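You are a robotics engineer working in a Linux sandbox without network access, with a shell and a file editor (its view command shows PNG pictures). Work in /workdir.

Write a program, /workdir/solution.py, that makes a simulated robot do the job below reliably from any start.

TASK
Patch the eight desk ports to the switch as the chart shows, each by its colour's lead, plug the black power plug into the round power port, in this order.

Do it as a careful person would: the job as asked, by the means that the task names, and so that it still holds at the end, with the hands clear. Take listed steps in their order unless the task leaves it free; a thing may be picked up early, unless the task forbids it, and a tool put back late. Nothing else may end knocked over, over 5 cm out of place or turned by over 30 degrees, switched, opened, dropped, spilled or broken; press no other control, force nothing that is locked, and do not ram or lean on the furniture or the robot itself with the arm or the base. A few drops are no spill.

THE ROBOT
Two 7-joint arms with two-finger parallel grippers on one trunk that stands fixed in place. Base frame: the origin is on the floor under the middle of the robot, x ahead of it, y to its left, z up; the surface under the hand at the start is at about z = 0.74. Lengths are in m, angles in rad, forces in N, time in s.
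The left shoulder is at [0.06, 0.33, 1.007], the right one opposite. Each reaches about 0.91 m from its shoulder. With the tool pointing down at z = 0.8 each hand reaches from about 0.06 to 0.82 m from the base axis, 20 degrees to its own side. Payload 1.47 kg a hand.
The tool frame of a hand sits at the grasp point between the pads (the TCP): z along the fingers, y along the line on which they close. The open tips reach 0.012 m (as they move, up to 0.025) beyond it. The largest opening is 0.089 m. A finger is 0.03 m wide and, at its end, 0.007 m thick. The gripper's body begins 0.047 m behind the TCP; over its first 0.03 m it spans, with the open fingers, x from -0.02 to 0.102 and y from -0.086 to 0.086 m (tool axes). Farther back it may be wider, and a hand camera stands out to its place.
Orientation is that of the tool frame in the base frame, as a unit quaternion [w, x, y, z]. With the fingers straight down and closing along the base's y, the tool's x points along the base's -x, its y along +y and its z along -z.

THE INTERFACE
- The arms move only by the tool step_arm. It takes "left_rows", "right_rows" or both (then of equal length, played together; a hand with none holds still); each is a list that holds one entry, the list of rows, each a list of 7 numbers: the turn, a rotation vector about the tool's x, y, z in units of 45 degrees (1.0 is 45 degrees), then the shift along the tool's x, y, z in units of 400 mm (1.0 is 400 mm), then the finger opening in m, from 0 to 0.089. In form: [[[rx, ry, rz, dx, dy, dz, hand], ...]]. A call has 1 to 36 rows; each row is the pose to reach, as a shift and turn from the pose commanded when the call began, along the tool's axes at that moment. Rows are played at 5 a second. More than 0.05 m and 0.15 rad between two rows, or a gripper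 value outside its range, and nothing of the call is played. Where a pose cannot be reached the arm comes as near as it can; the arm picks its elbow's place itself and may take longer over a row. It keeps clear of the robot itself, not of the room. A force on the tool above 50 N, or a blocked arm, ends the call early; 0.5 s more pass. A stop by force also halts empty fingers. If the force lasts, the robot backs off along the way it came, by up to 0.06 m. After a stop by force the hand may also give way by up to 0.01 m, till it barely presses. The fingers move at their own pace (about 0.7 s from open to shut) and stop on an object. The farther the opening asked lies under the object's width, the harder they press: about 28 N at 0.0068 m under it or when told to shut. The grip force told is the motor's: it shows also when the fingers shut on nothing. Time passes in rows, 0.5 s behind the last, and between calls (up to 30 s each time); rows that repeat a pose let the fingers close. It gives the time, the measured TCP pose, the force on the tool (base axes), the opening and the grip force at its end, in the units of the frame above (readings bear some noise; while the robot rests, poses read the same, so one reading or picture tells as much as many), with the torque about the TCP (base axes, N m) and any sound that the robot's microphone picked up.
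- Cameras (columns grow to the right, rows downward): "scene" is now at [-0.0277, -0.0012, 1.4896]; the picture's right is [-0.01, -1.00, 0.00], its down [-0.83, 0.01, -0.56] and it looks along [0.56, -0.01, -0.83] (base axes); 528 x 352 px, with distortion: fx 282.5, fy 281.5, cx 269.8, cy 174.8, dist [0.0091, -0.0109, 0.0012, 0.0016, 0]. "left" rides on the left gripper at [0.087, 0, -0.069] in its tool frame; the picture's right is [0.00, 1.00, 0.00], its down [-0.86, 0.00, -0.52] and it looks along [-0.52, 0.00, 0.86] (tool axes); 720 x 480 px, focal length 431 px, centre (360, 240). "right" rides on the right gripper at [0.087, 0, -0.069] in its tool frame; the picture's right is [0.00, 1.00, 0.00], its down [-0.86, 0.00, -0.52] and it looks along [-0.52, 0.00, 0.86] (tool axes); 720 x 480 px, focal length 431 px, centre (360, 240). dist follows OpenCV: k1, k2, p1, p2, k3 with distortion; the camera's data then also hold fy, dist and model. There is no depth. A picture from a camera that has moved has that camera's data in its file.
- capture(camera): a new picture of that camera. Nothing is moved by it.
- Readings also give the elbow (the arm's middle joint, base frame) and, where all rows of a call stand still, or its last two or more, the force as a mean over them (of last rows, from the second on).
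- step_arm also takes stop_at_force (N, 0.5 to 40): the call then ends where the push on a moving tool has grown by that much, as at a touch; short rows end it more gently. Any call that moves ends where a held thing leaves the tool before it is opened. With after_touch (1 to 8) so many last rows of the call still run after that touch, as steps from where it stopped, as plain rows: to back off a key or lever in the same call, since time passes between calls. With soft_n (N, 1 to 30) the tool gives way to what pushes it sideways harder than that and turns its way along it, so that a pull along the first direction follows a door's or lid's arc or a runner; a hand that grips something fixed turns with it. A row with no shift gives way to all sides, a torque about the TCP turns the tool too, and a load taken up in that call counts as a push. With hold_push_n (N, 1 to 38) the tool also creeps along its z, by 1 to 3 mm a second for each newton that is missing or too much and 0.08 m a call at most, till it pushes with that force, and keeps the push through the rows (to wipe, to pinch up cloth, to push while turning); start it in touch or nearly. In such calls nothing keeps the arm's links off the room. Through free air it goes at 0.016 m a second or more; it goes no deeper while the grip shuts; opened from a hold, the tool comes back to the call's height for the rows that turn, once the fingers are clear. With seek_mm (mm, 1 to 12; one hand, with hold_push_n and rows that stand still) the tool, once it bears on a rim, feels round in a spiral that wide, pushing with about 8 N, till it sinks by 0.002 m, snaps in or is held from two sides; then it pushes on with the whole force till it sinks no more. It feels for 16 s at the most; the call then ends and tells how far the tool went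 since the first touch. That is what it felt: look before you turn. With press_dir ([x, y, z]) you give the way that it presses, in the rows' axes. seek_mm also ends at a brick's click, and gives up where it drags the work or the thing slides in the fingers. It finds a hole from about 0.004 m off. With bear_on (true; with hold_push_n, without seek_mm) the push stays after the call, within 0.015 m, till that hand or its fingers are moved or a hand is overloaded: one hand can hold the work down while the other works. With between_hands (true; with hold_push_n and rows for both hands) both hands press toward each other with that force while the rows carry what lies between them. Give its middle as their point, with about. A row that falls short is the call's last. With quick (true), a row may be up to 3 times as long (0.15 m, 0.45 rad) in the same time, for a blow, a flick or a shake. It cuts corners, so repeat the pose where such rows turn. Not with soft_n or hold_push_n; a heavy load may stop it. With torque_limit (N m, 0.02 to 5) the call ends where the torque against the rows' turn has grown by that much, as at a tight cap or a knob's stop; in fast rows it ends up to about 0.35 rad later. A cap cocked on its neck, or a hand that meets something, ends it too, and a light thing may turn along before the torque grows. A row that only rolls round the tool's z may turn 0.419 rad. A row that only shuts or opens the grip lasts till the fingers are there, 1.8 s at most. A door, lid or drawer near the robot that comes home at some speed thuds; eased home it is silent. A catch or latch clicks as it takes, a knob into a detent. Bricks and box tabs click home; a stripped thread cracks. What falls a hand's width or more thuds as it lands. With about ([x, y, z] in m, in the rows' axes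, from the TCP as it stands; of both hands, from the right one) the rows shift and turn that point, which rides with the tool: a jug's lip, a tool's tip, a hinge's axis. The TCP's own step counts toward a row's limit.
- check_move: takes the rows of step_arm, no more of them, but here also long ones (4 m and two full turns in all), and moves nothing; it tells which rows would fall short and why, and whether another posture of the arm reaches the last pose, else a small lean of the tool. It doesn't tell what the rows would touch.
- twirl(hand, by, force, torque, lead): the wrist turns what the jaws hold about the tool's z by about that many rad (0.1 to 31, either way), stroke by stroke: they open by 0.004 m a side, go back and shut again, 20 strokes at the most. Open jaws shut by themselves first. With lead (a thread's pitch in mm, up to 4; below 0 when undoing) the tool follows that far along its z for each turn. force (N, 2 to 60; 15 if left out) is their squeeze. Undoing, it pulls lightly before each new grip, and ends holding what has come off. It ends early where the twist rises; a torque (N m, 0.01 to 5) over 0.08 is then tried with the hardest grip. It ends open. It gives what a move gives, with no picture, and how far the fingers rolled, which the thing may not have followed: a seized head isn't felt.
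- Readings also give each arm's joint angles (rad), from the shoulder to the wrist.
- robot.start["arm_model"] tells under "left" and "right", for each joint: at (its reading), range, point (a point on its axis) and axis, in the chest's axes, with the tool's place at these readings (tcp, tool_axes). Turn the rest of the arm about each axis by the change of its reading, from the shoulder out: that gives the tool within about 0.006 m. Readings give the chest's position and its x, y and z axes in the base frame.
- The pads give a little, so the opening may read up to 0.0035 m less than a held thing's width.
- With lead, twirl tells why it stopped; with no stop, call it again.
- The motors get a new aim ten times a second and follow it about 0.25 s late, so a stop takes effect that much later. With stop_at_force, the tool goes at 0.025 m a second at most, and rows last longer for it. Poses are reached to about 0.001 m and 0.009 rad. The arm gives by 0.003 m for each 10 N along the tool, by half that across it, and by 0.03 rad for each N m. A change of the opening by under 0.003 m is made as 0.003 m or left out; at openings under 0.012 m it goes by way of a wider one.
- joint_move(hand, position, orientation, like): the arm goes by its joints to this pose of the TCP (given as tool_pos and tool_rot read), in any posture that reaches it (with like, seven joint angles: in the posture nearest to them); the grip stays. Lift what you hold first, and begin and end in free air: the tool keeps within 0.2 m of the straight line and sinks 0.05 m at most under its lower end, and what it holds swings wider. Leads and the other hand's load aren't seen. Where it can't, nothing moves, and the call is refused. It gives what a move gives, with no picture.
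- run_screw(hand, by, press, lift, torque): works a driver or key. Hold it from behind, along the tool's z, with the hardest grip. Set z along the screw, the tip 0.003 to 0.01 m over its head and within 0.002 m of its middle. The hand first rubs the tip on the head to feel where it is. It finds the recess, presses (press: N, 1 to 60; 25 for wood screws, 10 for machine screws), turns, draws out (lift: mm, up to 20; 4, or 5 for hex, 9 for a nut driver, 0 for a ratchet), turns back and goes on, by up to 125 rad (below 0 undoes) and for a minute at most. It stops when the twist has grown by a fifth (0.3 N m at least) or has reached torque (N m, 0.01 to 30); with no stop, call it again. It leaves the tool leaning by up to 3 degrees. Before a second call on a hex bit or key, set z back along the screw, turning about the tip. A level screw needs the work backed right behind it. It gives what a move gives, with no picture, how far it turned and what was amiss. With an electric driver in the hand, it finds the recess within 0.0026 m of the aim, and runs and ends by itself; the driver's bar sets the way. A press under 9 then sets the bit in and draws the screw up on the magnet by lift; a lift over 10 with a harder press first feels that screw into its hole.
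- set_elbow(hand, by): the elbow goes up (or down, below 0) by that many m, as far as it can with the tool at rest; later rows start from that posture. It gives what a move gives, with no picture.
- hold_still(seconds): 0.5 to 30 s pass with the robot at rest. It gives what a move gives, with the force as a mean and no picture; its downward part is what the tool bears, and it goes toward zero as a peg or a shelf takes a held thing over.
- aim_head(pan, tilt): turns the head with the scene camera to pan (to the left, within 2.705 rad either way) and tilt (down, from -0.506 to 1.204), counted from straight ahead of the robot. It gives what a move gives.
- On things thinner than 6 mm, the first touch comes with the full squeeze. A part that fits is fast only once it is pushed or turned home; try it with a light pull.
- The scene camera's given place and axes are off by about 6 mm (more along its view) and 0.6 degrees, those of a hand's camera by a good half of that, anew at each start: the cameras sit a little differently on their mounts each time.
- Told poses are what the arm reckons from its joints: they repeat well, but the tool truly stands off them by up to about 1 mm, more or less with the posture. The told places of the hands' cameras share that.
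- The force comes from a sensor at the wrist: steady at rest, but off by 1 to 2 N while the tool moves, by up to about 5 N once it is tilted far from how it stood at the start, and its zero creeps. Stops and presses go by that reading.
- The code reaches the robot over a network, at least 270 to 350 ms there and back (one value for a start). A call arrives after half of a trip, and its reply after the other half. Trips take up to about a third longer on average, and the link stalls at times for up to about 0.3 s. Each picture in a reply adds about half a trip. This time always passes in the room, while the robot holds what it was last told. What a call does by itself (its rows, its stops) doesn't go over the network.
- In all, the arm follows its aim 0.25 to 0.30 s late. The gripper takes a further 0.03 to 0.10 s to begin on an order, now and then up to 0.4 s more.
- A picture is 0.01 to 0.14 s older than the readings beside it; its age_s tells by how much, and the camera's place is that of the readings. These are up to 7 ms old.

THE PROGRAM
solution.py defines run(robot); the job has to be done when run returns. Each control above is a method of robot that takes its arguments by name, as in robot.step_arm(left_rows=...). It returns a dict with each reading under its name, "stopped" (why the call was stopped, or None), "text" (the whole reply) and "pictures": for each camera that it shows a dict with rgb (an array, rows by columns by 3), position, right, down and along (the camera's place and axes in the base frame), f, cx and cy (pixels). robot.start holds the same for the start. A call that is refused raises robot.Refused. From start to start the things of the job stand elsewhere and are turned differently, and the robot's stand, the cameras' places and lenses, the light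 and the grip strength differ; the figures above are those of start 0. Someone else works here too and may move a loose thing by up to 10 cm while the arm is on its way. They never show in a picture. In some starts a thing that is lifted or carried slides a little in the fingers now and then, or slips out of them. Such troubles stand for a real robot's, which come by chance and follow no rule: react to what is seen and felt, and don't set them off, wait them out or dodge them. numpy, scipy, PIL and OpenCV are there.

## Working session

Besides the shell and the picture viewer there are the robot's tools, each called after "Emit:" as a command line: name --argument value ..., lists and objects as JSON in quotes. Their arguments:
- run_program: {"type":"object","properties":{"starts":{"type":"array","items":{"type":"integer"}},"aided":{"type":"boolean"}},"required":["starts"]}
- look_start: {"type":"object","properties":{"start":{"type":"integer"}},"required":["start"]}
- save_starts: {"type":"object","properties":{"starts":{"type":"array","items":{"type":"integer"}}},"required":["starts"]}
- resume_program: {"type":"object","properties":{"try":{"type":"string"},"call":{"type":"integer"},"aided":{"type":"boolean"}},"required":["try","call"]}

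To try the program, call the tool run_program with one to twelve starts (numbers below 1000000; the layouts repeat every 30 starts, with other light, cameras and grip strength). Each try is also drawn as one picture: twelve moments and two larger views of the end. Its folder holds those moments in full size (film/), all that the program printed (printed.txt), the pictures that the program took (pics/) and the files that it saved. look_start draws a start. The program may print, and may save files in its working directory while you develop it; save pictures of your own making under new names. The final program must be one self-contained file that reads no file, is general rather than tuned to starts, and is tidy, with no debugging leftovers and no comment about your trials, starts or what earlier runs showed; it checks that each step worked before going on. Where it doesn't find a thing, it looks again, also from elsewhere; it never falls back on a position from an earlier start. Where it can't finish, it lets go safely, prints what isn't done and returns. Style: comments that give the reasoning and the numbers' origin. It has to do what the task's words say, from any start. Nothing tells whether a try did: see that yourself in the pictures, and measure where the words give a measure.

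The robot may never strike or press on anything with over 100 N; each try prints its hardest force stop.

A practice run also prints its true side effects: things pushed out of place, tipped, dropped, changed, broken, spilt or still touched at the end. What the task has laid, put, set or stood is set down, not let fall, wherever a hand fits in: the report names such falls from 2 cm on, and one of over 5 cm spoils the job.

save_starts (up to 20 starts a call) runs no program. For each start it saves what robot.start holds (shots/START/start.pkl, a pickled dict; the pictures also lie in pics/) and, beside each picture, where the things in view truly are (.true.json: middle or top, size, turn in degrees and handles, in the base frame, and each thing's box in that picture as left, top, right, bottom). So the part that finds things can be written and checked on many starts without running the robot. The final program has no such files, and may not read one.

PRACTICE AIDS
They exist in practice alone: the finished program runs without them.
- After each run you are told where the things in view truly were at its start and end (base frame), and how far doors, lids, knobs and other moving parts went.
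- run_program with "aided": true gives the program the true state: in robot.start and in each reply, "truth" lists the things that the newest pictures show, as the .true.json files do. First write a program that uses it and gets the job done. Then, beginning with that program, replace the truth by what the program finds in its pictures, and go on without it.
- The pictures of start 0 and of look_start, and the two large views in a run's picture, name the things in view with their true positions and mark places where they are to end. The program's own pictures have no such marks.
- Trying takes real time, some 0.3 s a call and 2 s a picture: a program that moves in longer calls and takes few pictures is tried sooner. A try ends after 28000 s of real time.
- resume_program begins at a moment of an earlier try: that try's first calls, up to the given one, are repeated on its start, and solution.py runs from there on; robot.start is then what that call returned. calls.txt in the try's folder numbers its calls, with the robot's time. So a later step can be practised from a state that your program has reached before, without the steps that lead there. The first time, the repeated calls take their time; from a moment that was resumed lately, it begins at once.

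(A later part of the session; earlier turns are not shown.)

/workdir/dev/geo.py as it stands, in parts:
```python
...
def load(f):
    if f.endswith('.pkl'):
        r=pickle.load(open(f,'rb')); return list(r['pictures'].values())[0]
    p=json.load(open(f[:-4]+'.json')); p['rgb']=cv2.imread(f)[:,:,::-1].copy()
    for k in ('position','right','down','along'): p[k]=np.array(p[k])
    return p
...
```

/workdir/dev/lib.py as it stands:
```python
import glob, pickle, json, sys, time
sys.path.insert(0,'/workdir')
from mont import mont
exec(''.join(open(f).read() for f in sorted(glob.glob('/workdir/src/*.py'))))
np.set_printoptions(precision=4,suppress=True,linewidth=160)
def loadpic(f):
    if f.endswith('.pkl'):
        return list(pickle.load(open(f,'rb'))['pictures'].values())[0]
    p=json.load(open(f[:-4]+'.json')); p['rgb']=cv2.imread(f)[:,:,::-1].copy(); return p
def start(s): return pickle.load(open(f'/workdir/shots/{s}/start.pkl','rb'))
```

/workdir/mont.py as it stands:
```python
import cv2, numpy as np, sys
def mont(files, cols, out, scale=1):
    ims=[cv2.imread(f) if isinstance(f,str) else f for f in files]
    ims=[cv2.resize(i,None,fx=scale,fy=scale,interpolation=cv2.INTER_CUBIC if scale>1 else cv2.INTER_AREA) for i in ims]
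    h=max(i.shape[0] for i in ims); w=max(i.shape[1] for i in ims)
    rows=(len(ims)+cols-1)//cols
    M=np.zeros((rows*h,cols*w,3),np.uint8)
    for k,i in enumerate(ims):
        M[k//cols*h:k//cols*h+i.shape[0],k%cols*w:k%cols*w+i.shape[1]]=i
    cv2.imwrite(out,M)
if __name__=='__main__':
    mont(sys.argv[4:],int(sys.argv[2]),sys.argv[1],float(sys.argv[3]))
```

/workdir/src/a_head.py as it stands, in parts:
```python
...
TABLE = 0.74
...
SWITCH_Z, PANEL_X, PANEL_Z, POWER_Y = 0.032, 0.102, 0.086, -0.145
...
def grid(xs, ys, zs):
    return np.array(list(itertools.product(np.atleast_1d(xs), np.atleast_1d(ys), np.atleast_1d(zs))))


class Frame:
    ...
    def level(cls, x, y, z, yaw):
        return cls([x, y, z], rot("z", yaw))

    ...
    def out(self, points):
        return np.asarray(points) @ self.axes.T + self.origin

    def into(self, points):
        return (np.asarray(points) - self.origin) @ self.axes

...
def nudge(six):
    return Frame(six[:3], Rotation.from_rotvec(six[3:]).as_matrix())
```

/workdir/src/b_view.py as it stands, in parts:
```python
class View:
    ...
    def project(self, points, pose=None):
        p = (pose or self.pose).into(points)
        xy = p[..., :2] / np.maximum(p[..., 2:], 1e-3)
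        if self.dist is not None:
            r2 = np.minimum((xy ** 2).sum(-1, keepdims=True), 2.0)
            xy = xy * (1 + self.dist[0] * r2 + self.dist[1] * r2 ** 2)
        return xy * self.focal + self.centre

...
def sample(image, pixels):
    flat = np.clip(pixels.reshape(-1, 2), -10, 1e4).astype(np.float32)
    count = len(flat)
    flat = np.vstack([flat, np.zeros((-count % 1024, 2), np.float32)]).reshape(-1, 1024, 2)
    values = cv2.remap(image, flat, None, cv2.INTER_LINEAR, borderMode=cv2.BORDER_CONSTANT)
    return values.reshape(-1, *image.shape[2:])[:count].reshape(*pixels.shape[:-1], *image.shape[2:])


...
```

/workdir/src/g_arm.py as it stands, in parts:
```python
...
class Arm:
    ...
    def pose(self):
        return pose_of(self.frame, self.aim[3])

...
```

```bash
cd /workdir && ls runs/010_start34 runs/010_start34/pics && cat runs/010_start34/printed.txt | cut -c1-220 && python3 - <<'E'
exec(open('dev/lib.py').read())
d=pickle.load(open('runs/010_start47/data.pkl','rb'))
print(d.keys())
mont([d[k][0]['rgb'][:,:,::-1].copy() for k in ['lc0','lc1','lc2','lc3','lc4','lc5'] if k in d],2,'v/a.png',1)
E
cat shots/0/pics/*scene*.true.json | head -c 3000
```

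```text
runs/010_start34:
calls.txt
data.pkl
film
film.png
pics
printed.txt
solution.py

runs/010_start34/pics:
000_left.json
000_left.png
000_right.json
000_right.png
000_scene.json
000_scene.png
005_left.json
005_left.png
008_left.json
008_left.png
010_left.json
010_left.png
013_left.json
013_left.png
016_left.json
016_left.png
020_left.json
020_left.png
023_left.json
023_left.png
025_left.json
025_left.png
027_left.json
027_left.png
030_left.json
030_left.png
034_right.json
034_right.png
036_right.json
036_right.png
039_right.json
039_right.png
041_right.json
041_right.png
045_right.json
045_right.png
048_right.json
048_right.png
051_right.json
051_right.png
053_right.json
053_right.png
055_right.json
055_right.png
058_scene.json
058_scene.png
0.8679995782585102 [ 0.486 -0.178  0.74 ]
    l t=3.3 p=[0.3591, 0.4206, 1.0196, 0.4992, -0.0019, 0.0005] miss=1.2/0.002 F=[-0.2, 0.3, 0.2] w=0.0889 q=[0.06, -0.6, -0.28, 2.4, -0.16, 1.32, -2.77]  
    r t=5.0 p=[0.3595, -0.4204, 1.0202, -0.5031, 0.0034, 0.0029] miss=0.7/0.003 F=[0.0, -0.1, 0.1] w=0.0889 q=[-1.25, -0.81, 0.69, 2.38, 0.49, 1.45, 2.86]  
    l t=9.7 p=[0.3572, -0.1482, 0.9401, 0.0038, 0.4497, 0.0012] miss=1.2/0.004 F=[-0.2, 0.1, 0.4] w=0.0889 q=[0.48, 0.29, 0.73, 1.91, -0.76, 0.98, -1.53]  
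0.8537185608429823 [ 0.499  -0.1815  0.74  ]
(np.float64(0.443115989457043), np.float64(1.1212429192612512))
    l t=11.7 p=[0.4295, -0.1312, 0.8611, -0.0062, 0.5967, -0.0002] miss=1.4/0.006 F=[-0.2, -0.2, 0.2] w=0.0889 q=[0.52, 0.44, 0.56, 1.95, -1.14, 0.81, -1.31]  
(np.float64(0.5284012145996769), np.float64(1.6102367965774826))
    l t=14.9 p=[0.4507, -0.1197, 0.8495, 0.7045, 0.2026, -0.0062] miss=1.4/0.006 F=[-0.6, 0.3, -0.2] w=0.0889 q=[0.44, 0.64, 0.62, 1.62, -0.64, 1.09, -1.15]  
(np.float64(0.5058750459889066), np.float64(2.0982229803859127))
    l t=18.5 p=[0.4602, -0.0826, 0.8501, 1.2998, 0.0012, 0.0016] miss=1.7/0.002 F=[-0.2, -0.1, 0.1] w=0.0889 q=[0.29, 0.56, 0.6, 1.74, -0.37, 0.97, -0.8]  
(np.float64(0.527855999038481), np.float64(0.8452720151348211))
    l t=22.0 p=[0.4601, -0.1206, 0.8499, 0.0, -0.0, 0.0] miss=0.4/0.000 F=[-0.3, 0.1, -0.1] w=0.0889 q=[0.23, 0.73, 0.8, 1.58, -0.57, 1.08, -1.96]  
    l t=23.3 p=[0.4599, -0.1214, 0.7949, 0.002, -0.0, 0.0] miss=0.5/0.002 F=[0.0, 0.0, -0.1] w=0.0889 q=[0.26, 0.81, 0.74, 1.61, -0.63, 0.98, -1.92]  
(np.float64(0.599236859829254), np.float64(0.7243194685757494))
    l t=25.0 p=[0.4598, -0.12, 0.8603, 0.004, -0.0, -0.002] miss=1.0/0.004 F=[0.0, 0.2, -0.2] w=0.0889 q=[0.23, 0.71, 0.8, 1.58, -0.56, 1.09, -1.96]  
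    l t=26.6 p=[0.5597, -0.1137, 0.8542, -0.006, -0.004, -0.0] miss=1.6/0.006 F=[-0.1, 0.1, 0.3] w=0.0889 q=[0.31, 0.94, 0.72, 1.16, -0.59, 1.25, -2.15]  
    l t=29.1 p=[0.4631, 0.0697, 0.9402, 0.0, 0.006, 0.0] miss=0.7/0.006 F=[-0.1, 0.1, -0.1] w=0.0889 q=[-0.48, 0.12, 1.09, 2.05, -0.13, 1.03, -2.47]  
    l t=31.4 p=[0.4651, 0.2386, 0.9411, -0.002, 0.002, 0.0] miss=1.2/0.002 F=[0.0, -0.1, -0.4] w=0.0889 q=[-0.61, -0.22, 0.8, 2.28, 0.18, 1.02, -3.07]  
    l t=33.8 p=[0.584, 0.1168, 0.9389, 0.002, -0.006, 0.004] miss=1.3/0.006 F=[-0.1, -0.2, 0.0] w=0.0889 q=[-0.3, 0.48, 0.84, 1.66, -0.38, 1.18, -2.51]  
    l t=36.6 p=[0.4015, 0.0409, 0.9795, -0.0013, 0.8513, 0.0028] miss=1.3/0.003 F=[0.4, 0.3, -0.1] w=0.0889 q=[-0.21, -0.73, 1.08, 2.66, -0.09, 0.29, -2.12]  
    l t=40.1 p=[0.3603, 0.4203, 1.0184, 0.4953, -0.001, -0.0039] miss=1.7/0.005 F=[0.2, 0.0, -0.3] w=0.0889 q=[-0.2, -0.57, -0.08, 2.41, -0.04, 1.3, -2.9]  
    r t=42.6 p=[0.3673, -0.2094, 0.9397, 0.0022, 0.4497, -0.0005] miss=1.3/0.002 F=[-0.1, 0.0, 0.0] w=0.0889 q=[-0.56, -1.34, 0.99, 2.82, 1.09, 1.09, 2.81]  
0.9000934725913883 [ 0.498 -0.183  0.74 ]
(np.float64(0.18449507242035812), np.float64(0.4123898304083658))
    r t=45.1 p=[0.4285, -0.233, 0.8595, 0.0002, 0.5923, 0.0062] miss=0.7/0.008 F=[0.3, -0.2, 0.0] w=0.0889 q=[-0.43, -0.33, 1.08, 2.85, 1.24, -0.07, 2.58]  
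(np.float64(0.3045260070350101), np.float64(0.9957999835103583))
    r t=48.3 p=[0.4436, -0.2413, 0.8514, -0.5228, 0.3011, -0.0068] miss=5.3/0.177 F=[0.1, 0.0, -0.2] w=0.0889 q=[-1.24, -1.84, 1.33, 2.54, 1.55, 1.63, 3.06]  
(np.float64(0.3374620349084608), np.float64(1.4169078550213843))
    r t=49.9 p=[0.4434, -0.2413, 0.8516, -0.5211, 0.3006, -0.0051] miss=44.6/0.779 F=[0.1, -0.1, -0.1] w=0.0889 q=[-1.24, -1.87, 1.32, 2.54, 1.56, 1.66, 3.06]  
(np.float64(0.3334906578705336), np.float64(0.2145729105966428))
    r t=52.7 p=[0.4585, -0.2434, 0.8505, -0.0, 0.002, 0.004] miss=0.6/0.004 F=[-0.1, 0.0, 0.0] w=0.0889 q=[-1.5, -1.49, 1.34, 2.31, 1.36, 1.69, 2.44]  
    r t=54.0 p=[0.458, -0.2435, 0.7942, -0.002, -0.008, -0.004] miss=0.9/0.008 F=[0.2, -0.1, -0.1] w=0.0889 q=[-1.49, -1.54, 1.48, 2.34, 1.48, 1.61, 2.45]  
(np.float64(0.43871796869462604), np.float64(0.15388748332539676))
    r t=55.7 p=[0.4574, -0.243, 0.8608, -0.002, 0.008, -0.002] miss=1.2/0.008 F=[0.0, -0.1, 0.0] w=0.0889 q=[-1.5, -1.5, 1.31, 2.31, 1.34, 1.7, 2.45]  
    r t=57.2 p=[0.5592, -0.2526, 0.8542, -0.002, -0.006, 0.002] miss=1.2/0.006 F=[0.4, -0.3, 0.1] w=0.0889 q=[-1.83, -1.45, 1.41, 1.94, 1.39, 1.68, 2.49]  
    r t=60.6 p=[0.4601, -0.4332, 0.9394, -0.3458, 0.0039, 0.0007] miss=1.0/0.007 F=[0.0, 0.0, 0.2] w=0.0889 q=[-2.0, -1.35, 1.17, 2.18, 1.16, 1.75, 2.36]  
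    r t=63.0 p=[0.4592, -0.6033, 0.9397, -0.7023, -0.0044, 0.0005] miss=1.0/0.004 F=[-0.4, -0.6, -0.5] w=0.0889 q=[-2.52, -1.25, 1.3, 1.93, 1.17, 1.7, 2.46]  
    r t=65.3 p=[0.5801, -0.4821, 0.9401, -0.3885, -0.0012, -0.0043] miss=0.8/0.004 F=[0.4, 0.2, 0.1] w=0.0889 q=[-2.38, -1.25, 1.37, 1.69, 1.22, 1.72, 2.54]  
    r t=68.9 p=[0.359, -0.4215, 1.0191, -0.4992, 0.001, 0.0044] miss=2.0/0.004 F=[0.3, 0.0, 0.0] w=0.0889 q=[-1.88, -1.35, 0.84, 2.31, 0.88, 1.91, 2.39]  
dict_keys(['lc0', 'lc1', 'lc2', 'lc3', 'lc4', 'lc5', 'lo0', 'lo1', 'lo2', 'lchart', 'rc0', 'rc1', 'rc2', 'rc3', 'rc4', 'ro0', 'ro1', 'ro2', 'scene', 'rack'])
{"time_s": 0.0, "things": [{"name": "red patch lead", "centre": [0.423, 0.407, 0.743], "corners": [[0.336, 0.394, 0.742], [0.524, 0.385, 0.746], [0.525, 0.417, 0.746], [0.338, 0.425, 0.741]], "top_z": 0.746, "box": [122, 163, 152, 218]}, {"name": "red plug", "centre": [0.546, 0.416, 0.746], "size": [0.014, 0.012, 0.046], "yaw": -93.0, "tilt": 90, "foot_top_z": [0.74, 0.752], "box": [139, 152, 147, 164]}, {"name": "red plug", "centre": [0.545, 0.383, 0.746], "size": [0.014, 0.012, 0.046], "yaw": -94.0, "tilt": 90, "foot_top_z": [0.74, 0.752], "box": [149, 153, 157, 164]}, {"name": "yellow patch lead", "centre": [0.391, 0.204, 0.742], "corners": [[0.304, 0.206, 0.74], [0.316, 0.172, 0.741], [0.493, 0.207, 0.746], [0.487, 0.239, 0.746]], "top_z": 0.746, "box": [193, 171, 212, 228]}, {"name": "yellow plug", "centre": [0.508, 0.243, 0.746], "size": [0.014, 0.012, 0.046], "yaw": -79.0, "tilt": 90, "foot_top_z": [0.74, 0.752], "box": [191, 161, 196, 172]}, {"name": "yellow plug", "centre": [0.514, 0.211, 0.746], "size": [0.014, 0.012, 0.046], "yaw": -79.0, "tilt": 90, "foot_top_z": [0.74, 0.752], "box": [201, 159, 206, 171]}, {"name": "green patch lead", "centre":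 [0.524, 0.417, 0.743], "corners": [[0.437, 0.431, 0.742], [0.44, 0.396, 0.742], [0.627, 0.404, 0.746], [0.623, 0.437, 0.746]], "top_z": 0.746, "box": [128, 140, 152, 189]}, {"name": "green plug", "centre": [0.644, 0.438, 0.746], "size": [0.014, 0.012, 0.046], "yaw": -89.0, "tilt": 90, "foot_top_z": [0.74, 0.752], "box": [140, 131, 147, 141]}, {"name": "green plug", "centre": [0.648, 0.405, 0.746], "size": [0.014, 0.012, 0.046], "yaw": -88.0, "tilt": 90, "foot_top_z": [0.74, 0.752], "box": [150, 131, 156, 141]}, {"name": "blue patch lead", "centre": [0.356, 0.356, 0.74], "corners": [[0.271, 0.349, 0.73], [0.454, 0.326, 0.746], [0.458, 0.359, 0.746], [0.274, 0.384, 0.73]], "top_z": 0.746, "box": [132, 181, 165, 242]}, {"name": "blue plug", "centre": [0.479, 0.356, 0.746], "size": [0.014, 0.012, 0.046], "yaw": -97.0, "tilt": 90, "foot_top_z": [0.74, 0.752], "box": [152, 168, 161, 181]}, {"name": "blue plug", "centre": [0.475, 0.324, 0.746], "size": [0.014, 0.012, 0.046], "yaw": -97.0, "tilt": 90, "foot_top_z": [0.74, 0.752], "box": [163, 169, 171, 182]}, {"name": "orange patch lead", "centre": [0.51, -0.211, 0.743], "corners": [[0.429, -0.206, 0.742], [0.603, -0.255, 0.746], [0.612, -0.223, 0.746], [0.433, -0.171, 0.742]], "top_z": 0.746, "box": [322, 141, 342, 188]}, {"name": "orange plug", "centre": [0.632, -0.229, 0.746], "size": [0.014, 0.012, 0.046], "yaw": -106.0, "tilt": 90, "foot_top_z": [0.74, 0.752], "box": [330, 130, 335, 141]}, {"name": "orange plug", "centre": [0.623, -0.261, 0.746], "size": [0.014, 0.012, 0.046], "yaw": -106.0, "tilt": 90, "foot_top_z": [0.74, 0.752], "box": [340, 132, 345, 143]}, {"name": "purple patch lead", "centre": [0.536, -0.459, 0.743], "corners": [[0.449, -0.47, 0.742], [0.466, -0.502, 0.742], [0.637, -0.441, 0.746], [0.626, -0.41, 0.746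]], "top_z": 0.746, "
```

View /workdir/v/a.png

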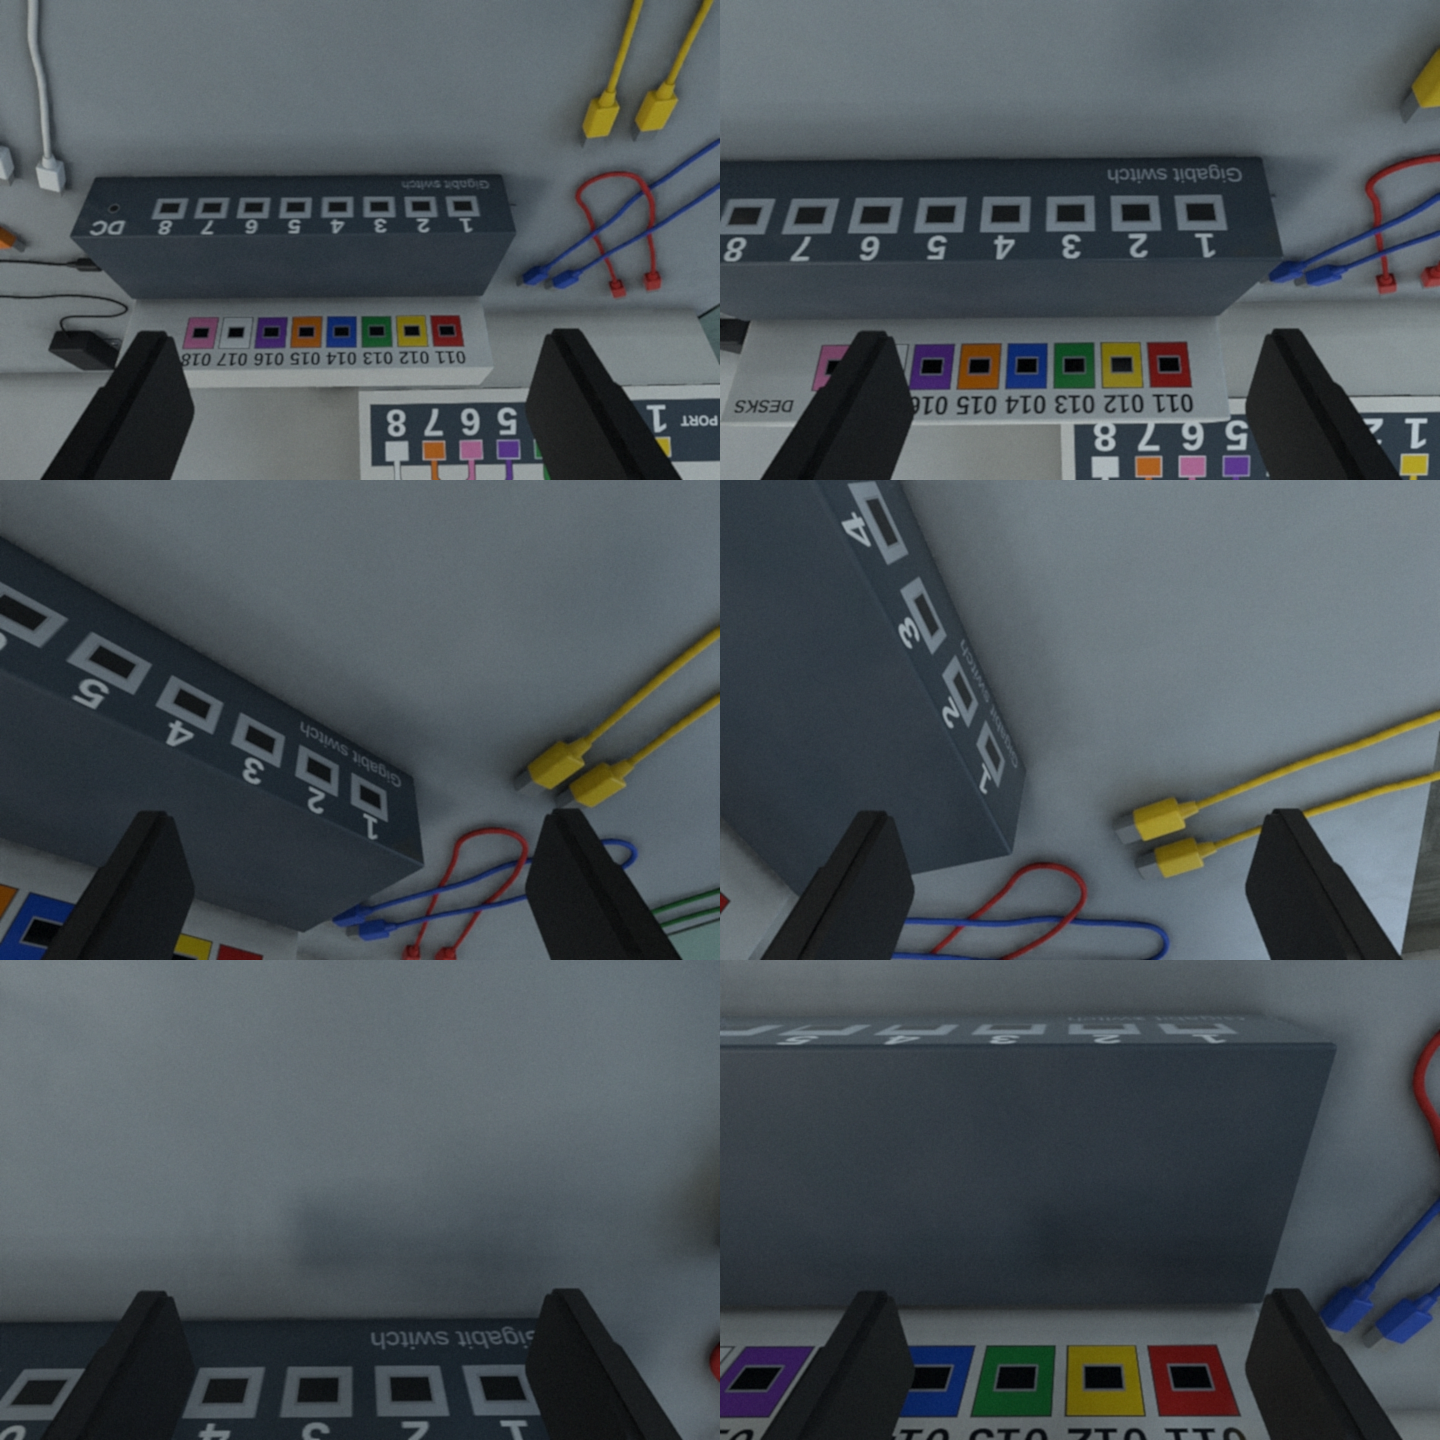

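```bash
cd /workdir && cat > dev/t1.py <<'E'
exec(open('dev/lib.py').read())
d=pickle.load(open('runs/010_start47/data.pkl','rb'))
rack=Frame.level(*d['rack'])
ims=[]
for k in ['lc0','lc1','lc2','lc4','lc5','rc1','rc2','rc4']:
    v=View(d[k][0],opening=d[k][1])
    for x,z in ((0,SWITCH_Z),(PANEL_X,PANEL_Z)):
        ys=np.arange(0.16,-0.18,-0.00025); zs=np.arange(z+0.018,z-0.018,-0.00025)
        P=np.stack(np.broadcast_arrays(x,ys[None],zs[:,None]),-1)
        im=sample(v.rgb,v.project(rack.out(P)))
        ims.append(np.clip(im[:,:,::-1]*1.5,0,255).astype(np.uint8))
ims=[i for i in ims if i.mean()>5]
mont(ims,1,'v/a.png',1)
E
python3 dev/t1.py; python3 - <<'E'
import json
for s in (17,20,26,4):
    import glob
    t=json.load(open(glob.glob(f'/workdir/shots/{s}/pics/*scene*.true.json')[0]))
    for th in t['things']:
        if 'lead' not in th['name'] and not th['name'].endswith(' plug') or 'power' in th['name']: print(s,th)
E
```

```text
(no output)
```

View /workdir/v/a.png

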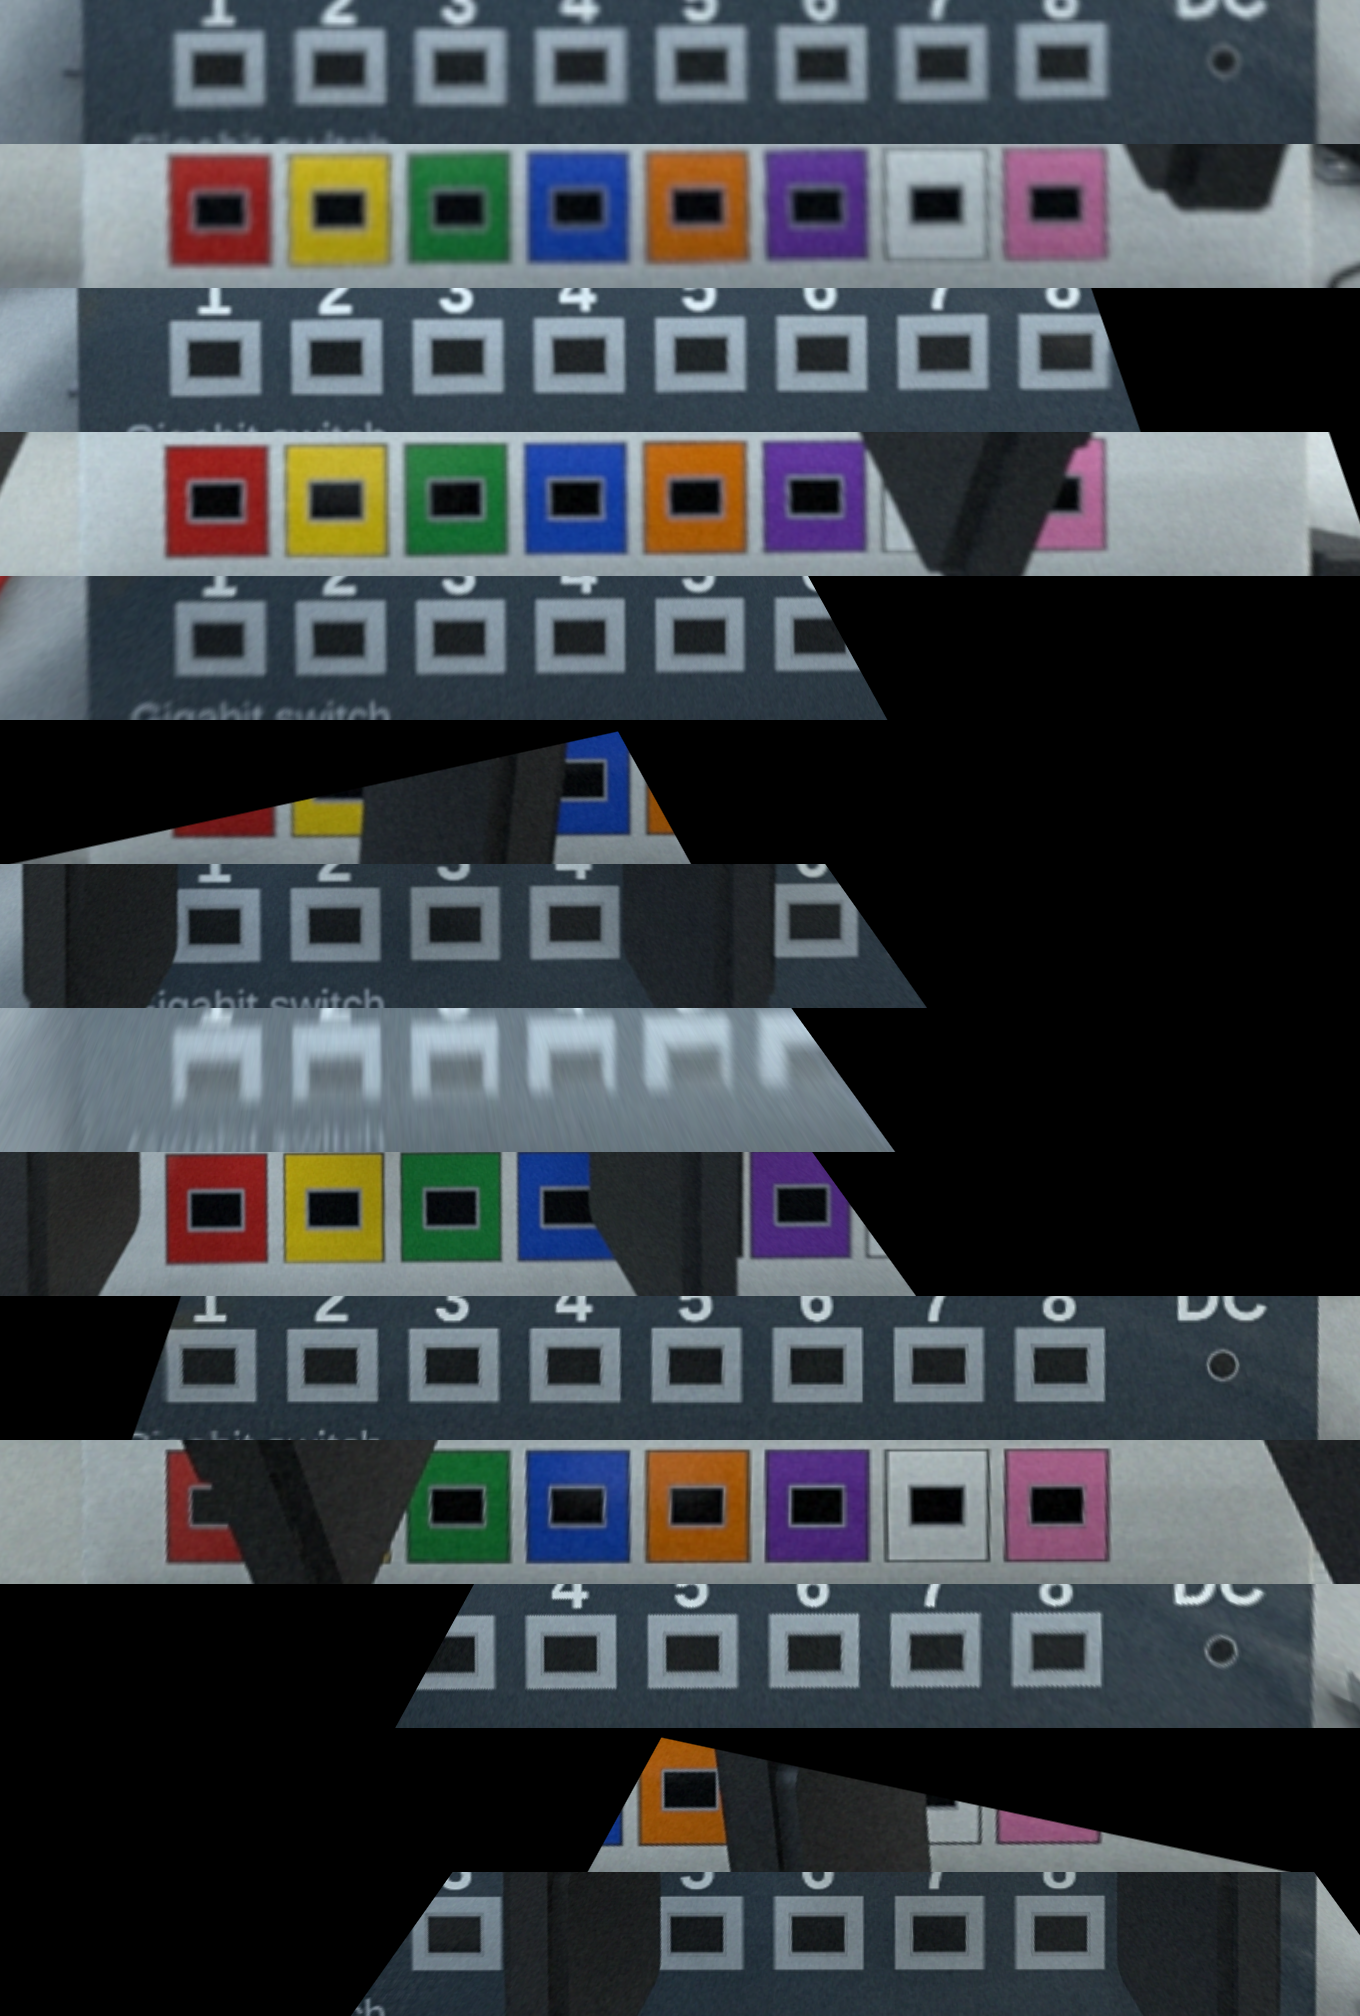

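```bash
cd /workdir && cat > dev/t2.py <<'E'
exec(open('dev/lib.py').read())
def sight_port(view, rack, port, search):
    step=0.00025
    half=np.array([0.0085,0.0065])
    ys,zs=(np.arange(-n,n+1)*step for n in np.round((half+search)/step))
    pixels=view.project(rack.out(port+np.stack(np.broadcast_arrays(0,ys[None],zs[:,None]),-1)))
    ray=rack.into(view.pose.origin)-port
    if -ray[0]/np.linalg.norm(ray)<0.3: return None
    patch=sample(np.sqrt(view.rgb.max(2)),pixels)
    m=int(round(search/step))
    model=((np.abs(ys[m:-m])[None]>0.0065)|(np.abs(zs[m:-m])[:,None]>0.0045)).astype(np.float32)
    model=cv2.GaussianBlur(model,(0,0),1.5)
    score=cv2.matchTemplate(patch,model,cv2.TM_CCOEFF_NORMED)
    r,c=np.unravel_index(score.argmax(),score.shape)
    if score[r,c]<0.8 or not(0<r<2*m and 0<c<2*m): return None
    if sample(view.free,pixels[r:r+model.shape[0],c:c+model.shape[1]]).min()<0.99: return None
    pk=lambda a,b,c:0.5*(a-c)/(a-2*b+c)
    off=np.array([0,c-m+pk(*score[r,c-1:c+2]),r-m+pk(*score[r-1:r+2,c])])*step
    return view.project(rack.out(port+off))
def ports(dim):
    py=(3.5-np.arange(8))*dim[3]
    return np.vstack([grid(0,py,dim[0]),grid(dim[1],py+dim[4],dim[2])])
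dim0=np.array([SWITCH_Z,PANEL_X,PANEL_Z,0.03,0])
sets={}
for s in (34,47,20,26):
    d=pickle.load(open(f'runs/010_start{s}/data.pkl','rb'))
    rack=Frame.level(*d['rack']); obs=[]
    for k in d:
        if k[0] in 'lr' and k!='rack':
            v=View(d[k][0],opening=d[k][1])
            for i,p in enumerate(ports(dim0)):
                px=sight_port(v,rack,p,0.007)
                if px is not None: obs.append((k,v,i,px))
    sets[s]=(d,obs)
    print(s,{k:sum(o[0]==k for o in obs) for k in d})
def resid(obs,x,dim):
    P=Frame.level(x[0],x[1],TABLE+x[3],x[2]).out(ports(dim)); out=[]
    for k,v,i,px in obs:
        e=x[4:10] if k[0]=='l' else x[10:16]
        out.append(v.project(P[i],v.told*nudge(e))-px)
    return np.array(out)
for s,(d,obs) in sets.items():
    def f(x): return np.r_[resid(obs,x,x[16:]).ravel(),x[3]/0.00001,x[4:16]/np.tile([0.003]*3+[0.007]*3,2)*0.3]
    x0=np.r_[d['rack'][[0,1,3]],0,np.zeros(12),dim0]
    r=least_squares(f,x0,loss='soft_l1',f_scale=0.5,x_scale=0.001)
    R=resid(obs,r.x,r.x[16:])
    print(s,r.x[:4],'\n',r.x[4:10]*1000,r.x[10:16]*1000,'\n',r.x[16:]*1000,R.std())
    for k in d:
        m=[o[0]==k for o in obs]
        if any(m): print('   ',k,sum(m),R[m].mean(0),R[m].std(0))
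E
python3 dev/t2.py; cat runs/010_start47/calls.txt | head -5; python3 -c "
import json,glob
t=json.load(open(glob.glob('/workdir/shots/17/pics/*scene*.true.json')[0]))
print([ (x['name'],x['centre']) for x in t['things']])"
```

```text
34 {'lc0': 15, 'lc1': 13, 'lc2': 5, 'lc3': 3, 'lc4': 2, 'lc5': 3, 'lo0': 3, 'lo1': 0, 'lo2': 0, 'lchart': 5, 'rc0': 15, 'rc1': 13, 'rc2': 8, 'rc3': 8, 'rc4': 2, 'rc5': 3, 'ro0': 3, 'ro1': 0, 'ro2': 0, 'scene': 0, 'rack': 0}
47 {'lc0': 15, 'lc1': 13, 'lc2': 5, 'lc3': 4, 'lc4': 2, 'lc5': 3, 'lo0': 3, 'lo1': 0, 'lo2': 0, 'lchart': 2, 'rc0': 15, 'rc1': 13, 'rc2': 5, 'rc3': 3, 'rc4': 2, 'ro0': 3, 'ro1': 0, 'ro2': 0, 'scene': 0, 'rack': 0}
20 {'lc0': 15, 'lc1': 13, 'lc2': 5, 'lc3': 0, 'lc4': 2, 'lc5': 3, 'lo0': 2, 'lo1': 0, 'lo2': 0, 'lchart': 2, 'rc0': 15, 'rc1': 13, 'rc2': 5, 'rc3': 0, 'rc4': 2, 'rc5': 3, 'ro0': 3, 'ro1': 0, 'ro2': 0, 'scene': 0, 'rack': 0}
26 {'lc0': 15, 'lc1': 13, 'lc2': 5, 'lc3': 4, 'lc4': 2, 'lc5': 3, 'lo0': 3, 'lo1': 0, 'lo2': 0, 'lchart': 6, 'rc0': 15, 'rc1': 13, 'rc2': 5, 'rc3': 2, 'rc4': 2, 'rc5': 3, 'ro0': 3, 'ro1': 0, 'ro2': 0, 'scene': 0, 'rack': 0}
34 [ 0.4998 -0.1843 -0.0023 -0.    ] 
 [-4.66    1.9766  1.7057  6.6927  4.6254 -1.3725] [-1.3467  1.276  -4.7061 -2.9054 -2.4917  4.6185] 
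 [ 30.9907 104.8918  83.9793  29.997    0.1414] 0.5863463463781571
    lc0 15 [-0.1107 -0.2288] [0.1133 0.0945]
    lc1 13 [0.5567 0.0725] [0.3055 0.1359]
    lc2 5 [ 0.1918 -0.1732] [0.0956 0.2239]
    lc3 3 [-0.0461  0.4164] [0.1879 0.0241]
    lc4 2 [-0.5298  0.2231] [0.2539 0.0045]
    lc5 3 [-2.8885 -0.2001] [0.3536 0.0185]
    lo0 3 [-1.4007 -0.1952] [0.1762 0.0463]
    lchart 5 [0.0724 1.9345] [0.0563 0.1908]
    rc0 15 [0.1706 0.0785] [0.1122 0.0899]
    rc1 13 [-0.4296 -0.4822] [0.2821 0.1211]
    rc2 8 [0.1974 0.2586] [0.1892 0.1185]
    rc3 8 [0.0249 0.1304] [0.1543 0.1216]
    rc4 2 [-0.0638  0.3093] [0.0408 0.1521]
    rc5 3 [ 0.2896 -0.1009] [0.1971 0.1073]
    ro0 3 [-0.1765  0.0748] [0.0709 0.1124]
47 [0.5988 0.2152 0.0001 0.    ] 
 [-0.2544 -0.4913  3.4211  1.7179  5.4098  5.9853] [0.8508 0.4843 4.0307 5.4375 2.2665 0.497 ] 
 [ 31.9367 105.041   84.8012  29.9496   0.287 ] 0.31579402311242316
    lc0 15 [ 0.1082 -0.026 ] [0.089 0.162]
    lc1 13 [ 0.014  -0.0872] [0.093 0.181]
    lc2 5 [-0.1851  0.4822] [0.1957 0.1668]
    lc3 4 [0.2008 0.4767] [0.0317 0.2653]
    lc4 2 [ 0.3293 -0.4364] [0.2155 0.0405]
    lc5 3 [-0.3134 -0.3361] [0.1796 0.0613]
    lo0 3 [-1.0237 -0.267 ] [0.1591 0.5417]
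    lchart 2 [0.3192 0.2665] [0.0185 0.0368]
    rc0 15 [0.1257 0.0739] [0.1059 0.0259]
    rc1 13 [-0.4405 -0.1393] [0.1664 0.0891]
    rc2 5 [-0.0962 -0.0658] [0.0593 0.0804]
    rc3 3 [0.5528 0.3297] [0.1466 0.0503]
    rc4 2 [0.8427 0.0532] [0.124  0.0178]
    ro0 3 [ 0.3927 -0.01  ] [0.0386 0.0236]
20 [ 0.5494  0.1153  0.0018 -0.    ] 
 [-0.8713 -0.2486 -5.86   -0.7666 -3.4109 -3.4218] [ 0.3674 -1.1884 -5.3638 -4.089  -1.1603 -2.854 ] 
 [ 31.193  105.2072  84.169   30.0011  -0.0789] 0.1728168907142767
    lc0 15 [-0.0262  0.2009] [0.0846 0.101 ]
    lc1 13 [ 0.1441 -0.2212] [0.0785 0.0951]
    lc2 5 [-0.1284  0.0498] [0.1333 0.1288]
    lc4 2 [-0.1539  0.1131] [0.0212 0.0431]
    lc5 3 [0.0476 0.1255] [0.1252 0.0436]
    lo0 2 [-0.0314 -0.1221] [0.003  0.0354]
    lchart 2 [-0.364  -0.4078] [0.0053 0.0353]
    rc0 15 [-0.0433 -0.0625] [0.1116 0.1231]
    rc1 13 [0.1042 0.1732] [0.0627 0.0465]
    rc2 5 [-0.0322  0.1114] [0.065  0.0358]
    rc4 2 [ 0.0332 -0.3935] [0.1177 0.0209]
    rc5 3 [-0.12  -0.126] [0.0538 0.0138]
    ro0 3 [-0.1211 -0.2576] [0.0192 0.0289]
26 [ 0.3999  0.0148 -0.0004 -0.    ] 
 [-0.7498  1.1936  0.9492  1.6863 -1.8927  7.046 ] [-0.3871 -1.3836  0.8563  0.9888 -1.66   -1.8025] 
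 [ 32.4417 105.2043  85.3531  30.0366   0.3465] 0.6019611387309124
    lc0 15 [0.2714 0.0022] [0.1978 0.1224]
    lc1 13 [-0.257  -0.0784] [0.4586 0.1201]
    lc2 5 [0.3341 0.1739] [0.09   0.3154]
    lc3 4 [0.2968 0.3734] [0.1516 0.1662]
    lc4 2 [-0.3669 -1.0434] [0.1576 0.1692]
    lc5 3 [-0.4035 -0.0028] [0.1631 0.2254]
    lo0 3 [ 0.3172 -0.3057] [0.0149 0.0738]
    lchart 6 [-0.9429  0.2469] [0.1083 0.1435]
    rc0 15 [-0.029   0.1684] [0.2906 0.1876]
    rc1 13 [-0.7345 -0.1813] [0.7746 0.2504]
    rc2 5 [0.8698 0.1454] [0.1347 0.0477]
    rc3 2 [ 3.5038 -0.3907] [0.1627 0.0666]
    rc4 2 [-0.7338 -0.6651] [0.0493 0.0737]
    rc5 3 [0.0583 0.3172] [0.12   0.0671]
    ro0 3 [ 0.465  -0.0246] [0.1207 0.0363]
1 2.3 s step_arm
2 5.6 s step_arm
3 8.2 s step_arm
4 8.5 s capture
5 10.1 s step_arm
[('red patch lead', [0.675, 0.484, 0.744]), ('red plug', [0.769, 0.564, 0.746]), ('red plug', [0.787, 0.535, 0.746]), ('yellow patch lead', [0.42, 0.397, 0.741]), ('yellow plug', [0.538, 0.433, 0.746]), ('yellow plug', [0.544, 0.401, 0.746]), ('green patch lead', [0.515, 0.655, 0.743]), ('green plug', [0.638, 0.646, 0.746]), ('green plug', [0.631, 0.614, 0.746]), ('blue patch lead', [0.645, 0.491, 0.744]), ('blue plug', [0.764, 0.465, 0.746]), ('blue plug', [0.755, 0.43, 0.746]), ('orange patch lead', [0.555, -0.108, 0.743]), ('orange plug', [0.674, -0.075, 0.746]), ('orange plug', [0.678, -0.108, 0.746]), ('purple patch lead', [0.539, -0.333, 0.743])]
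```

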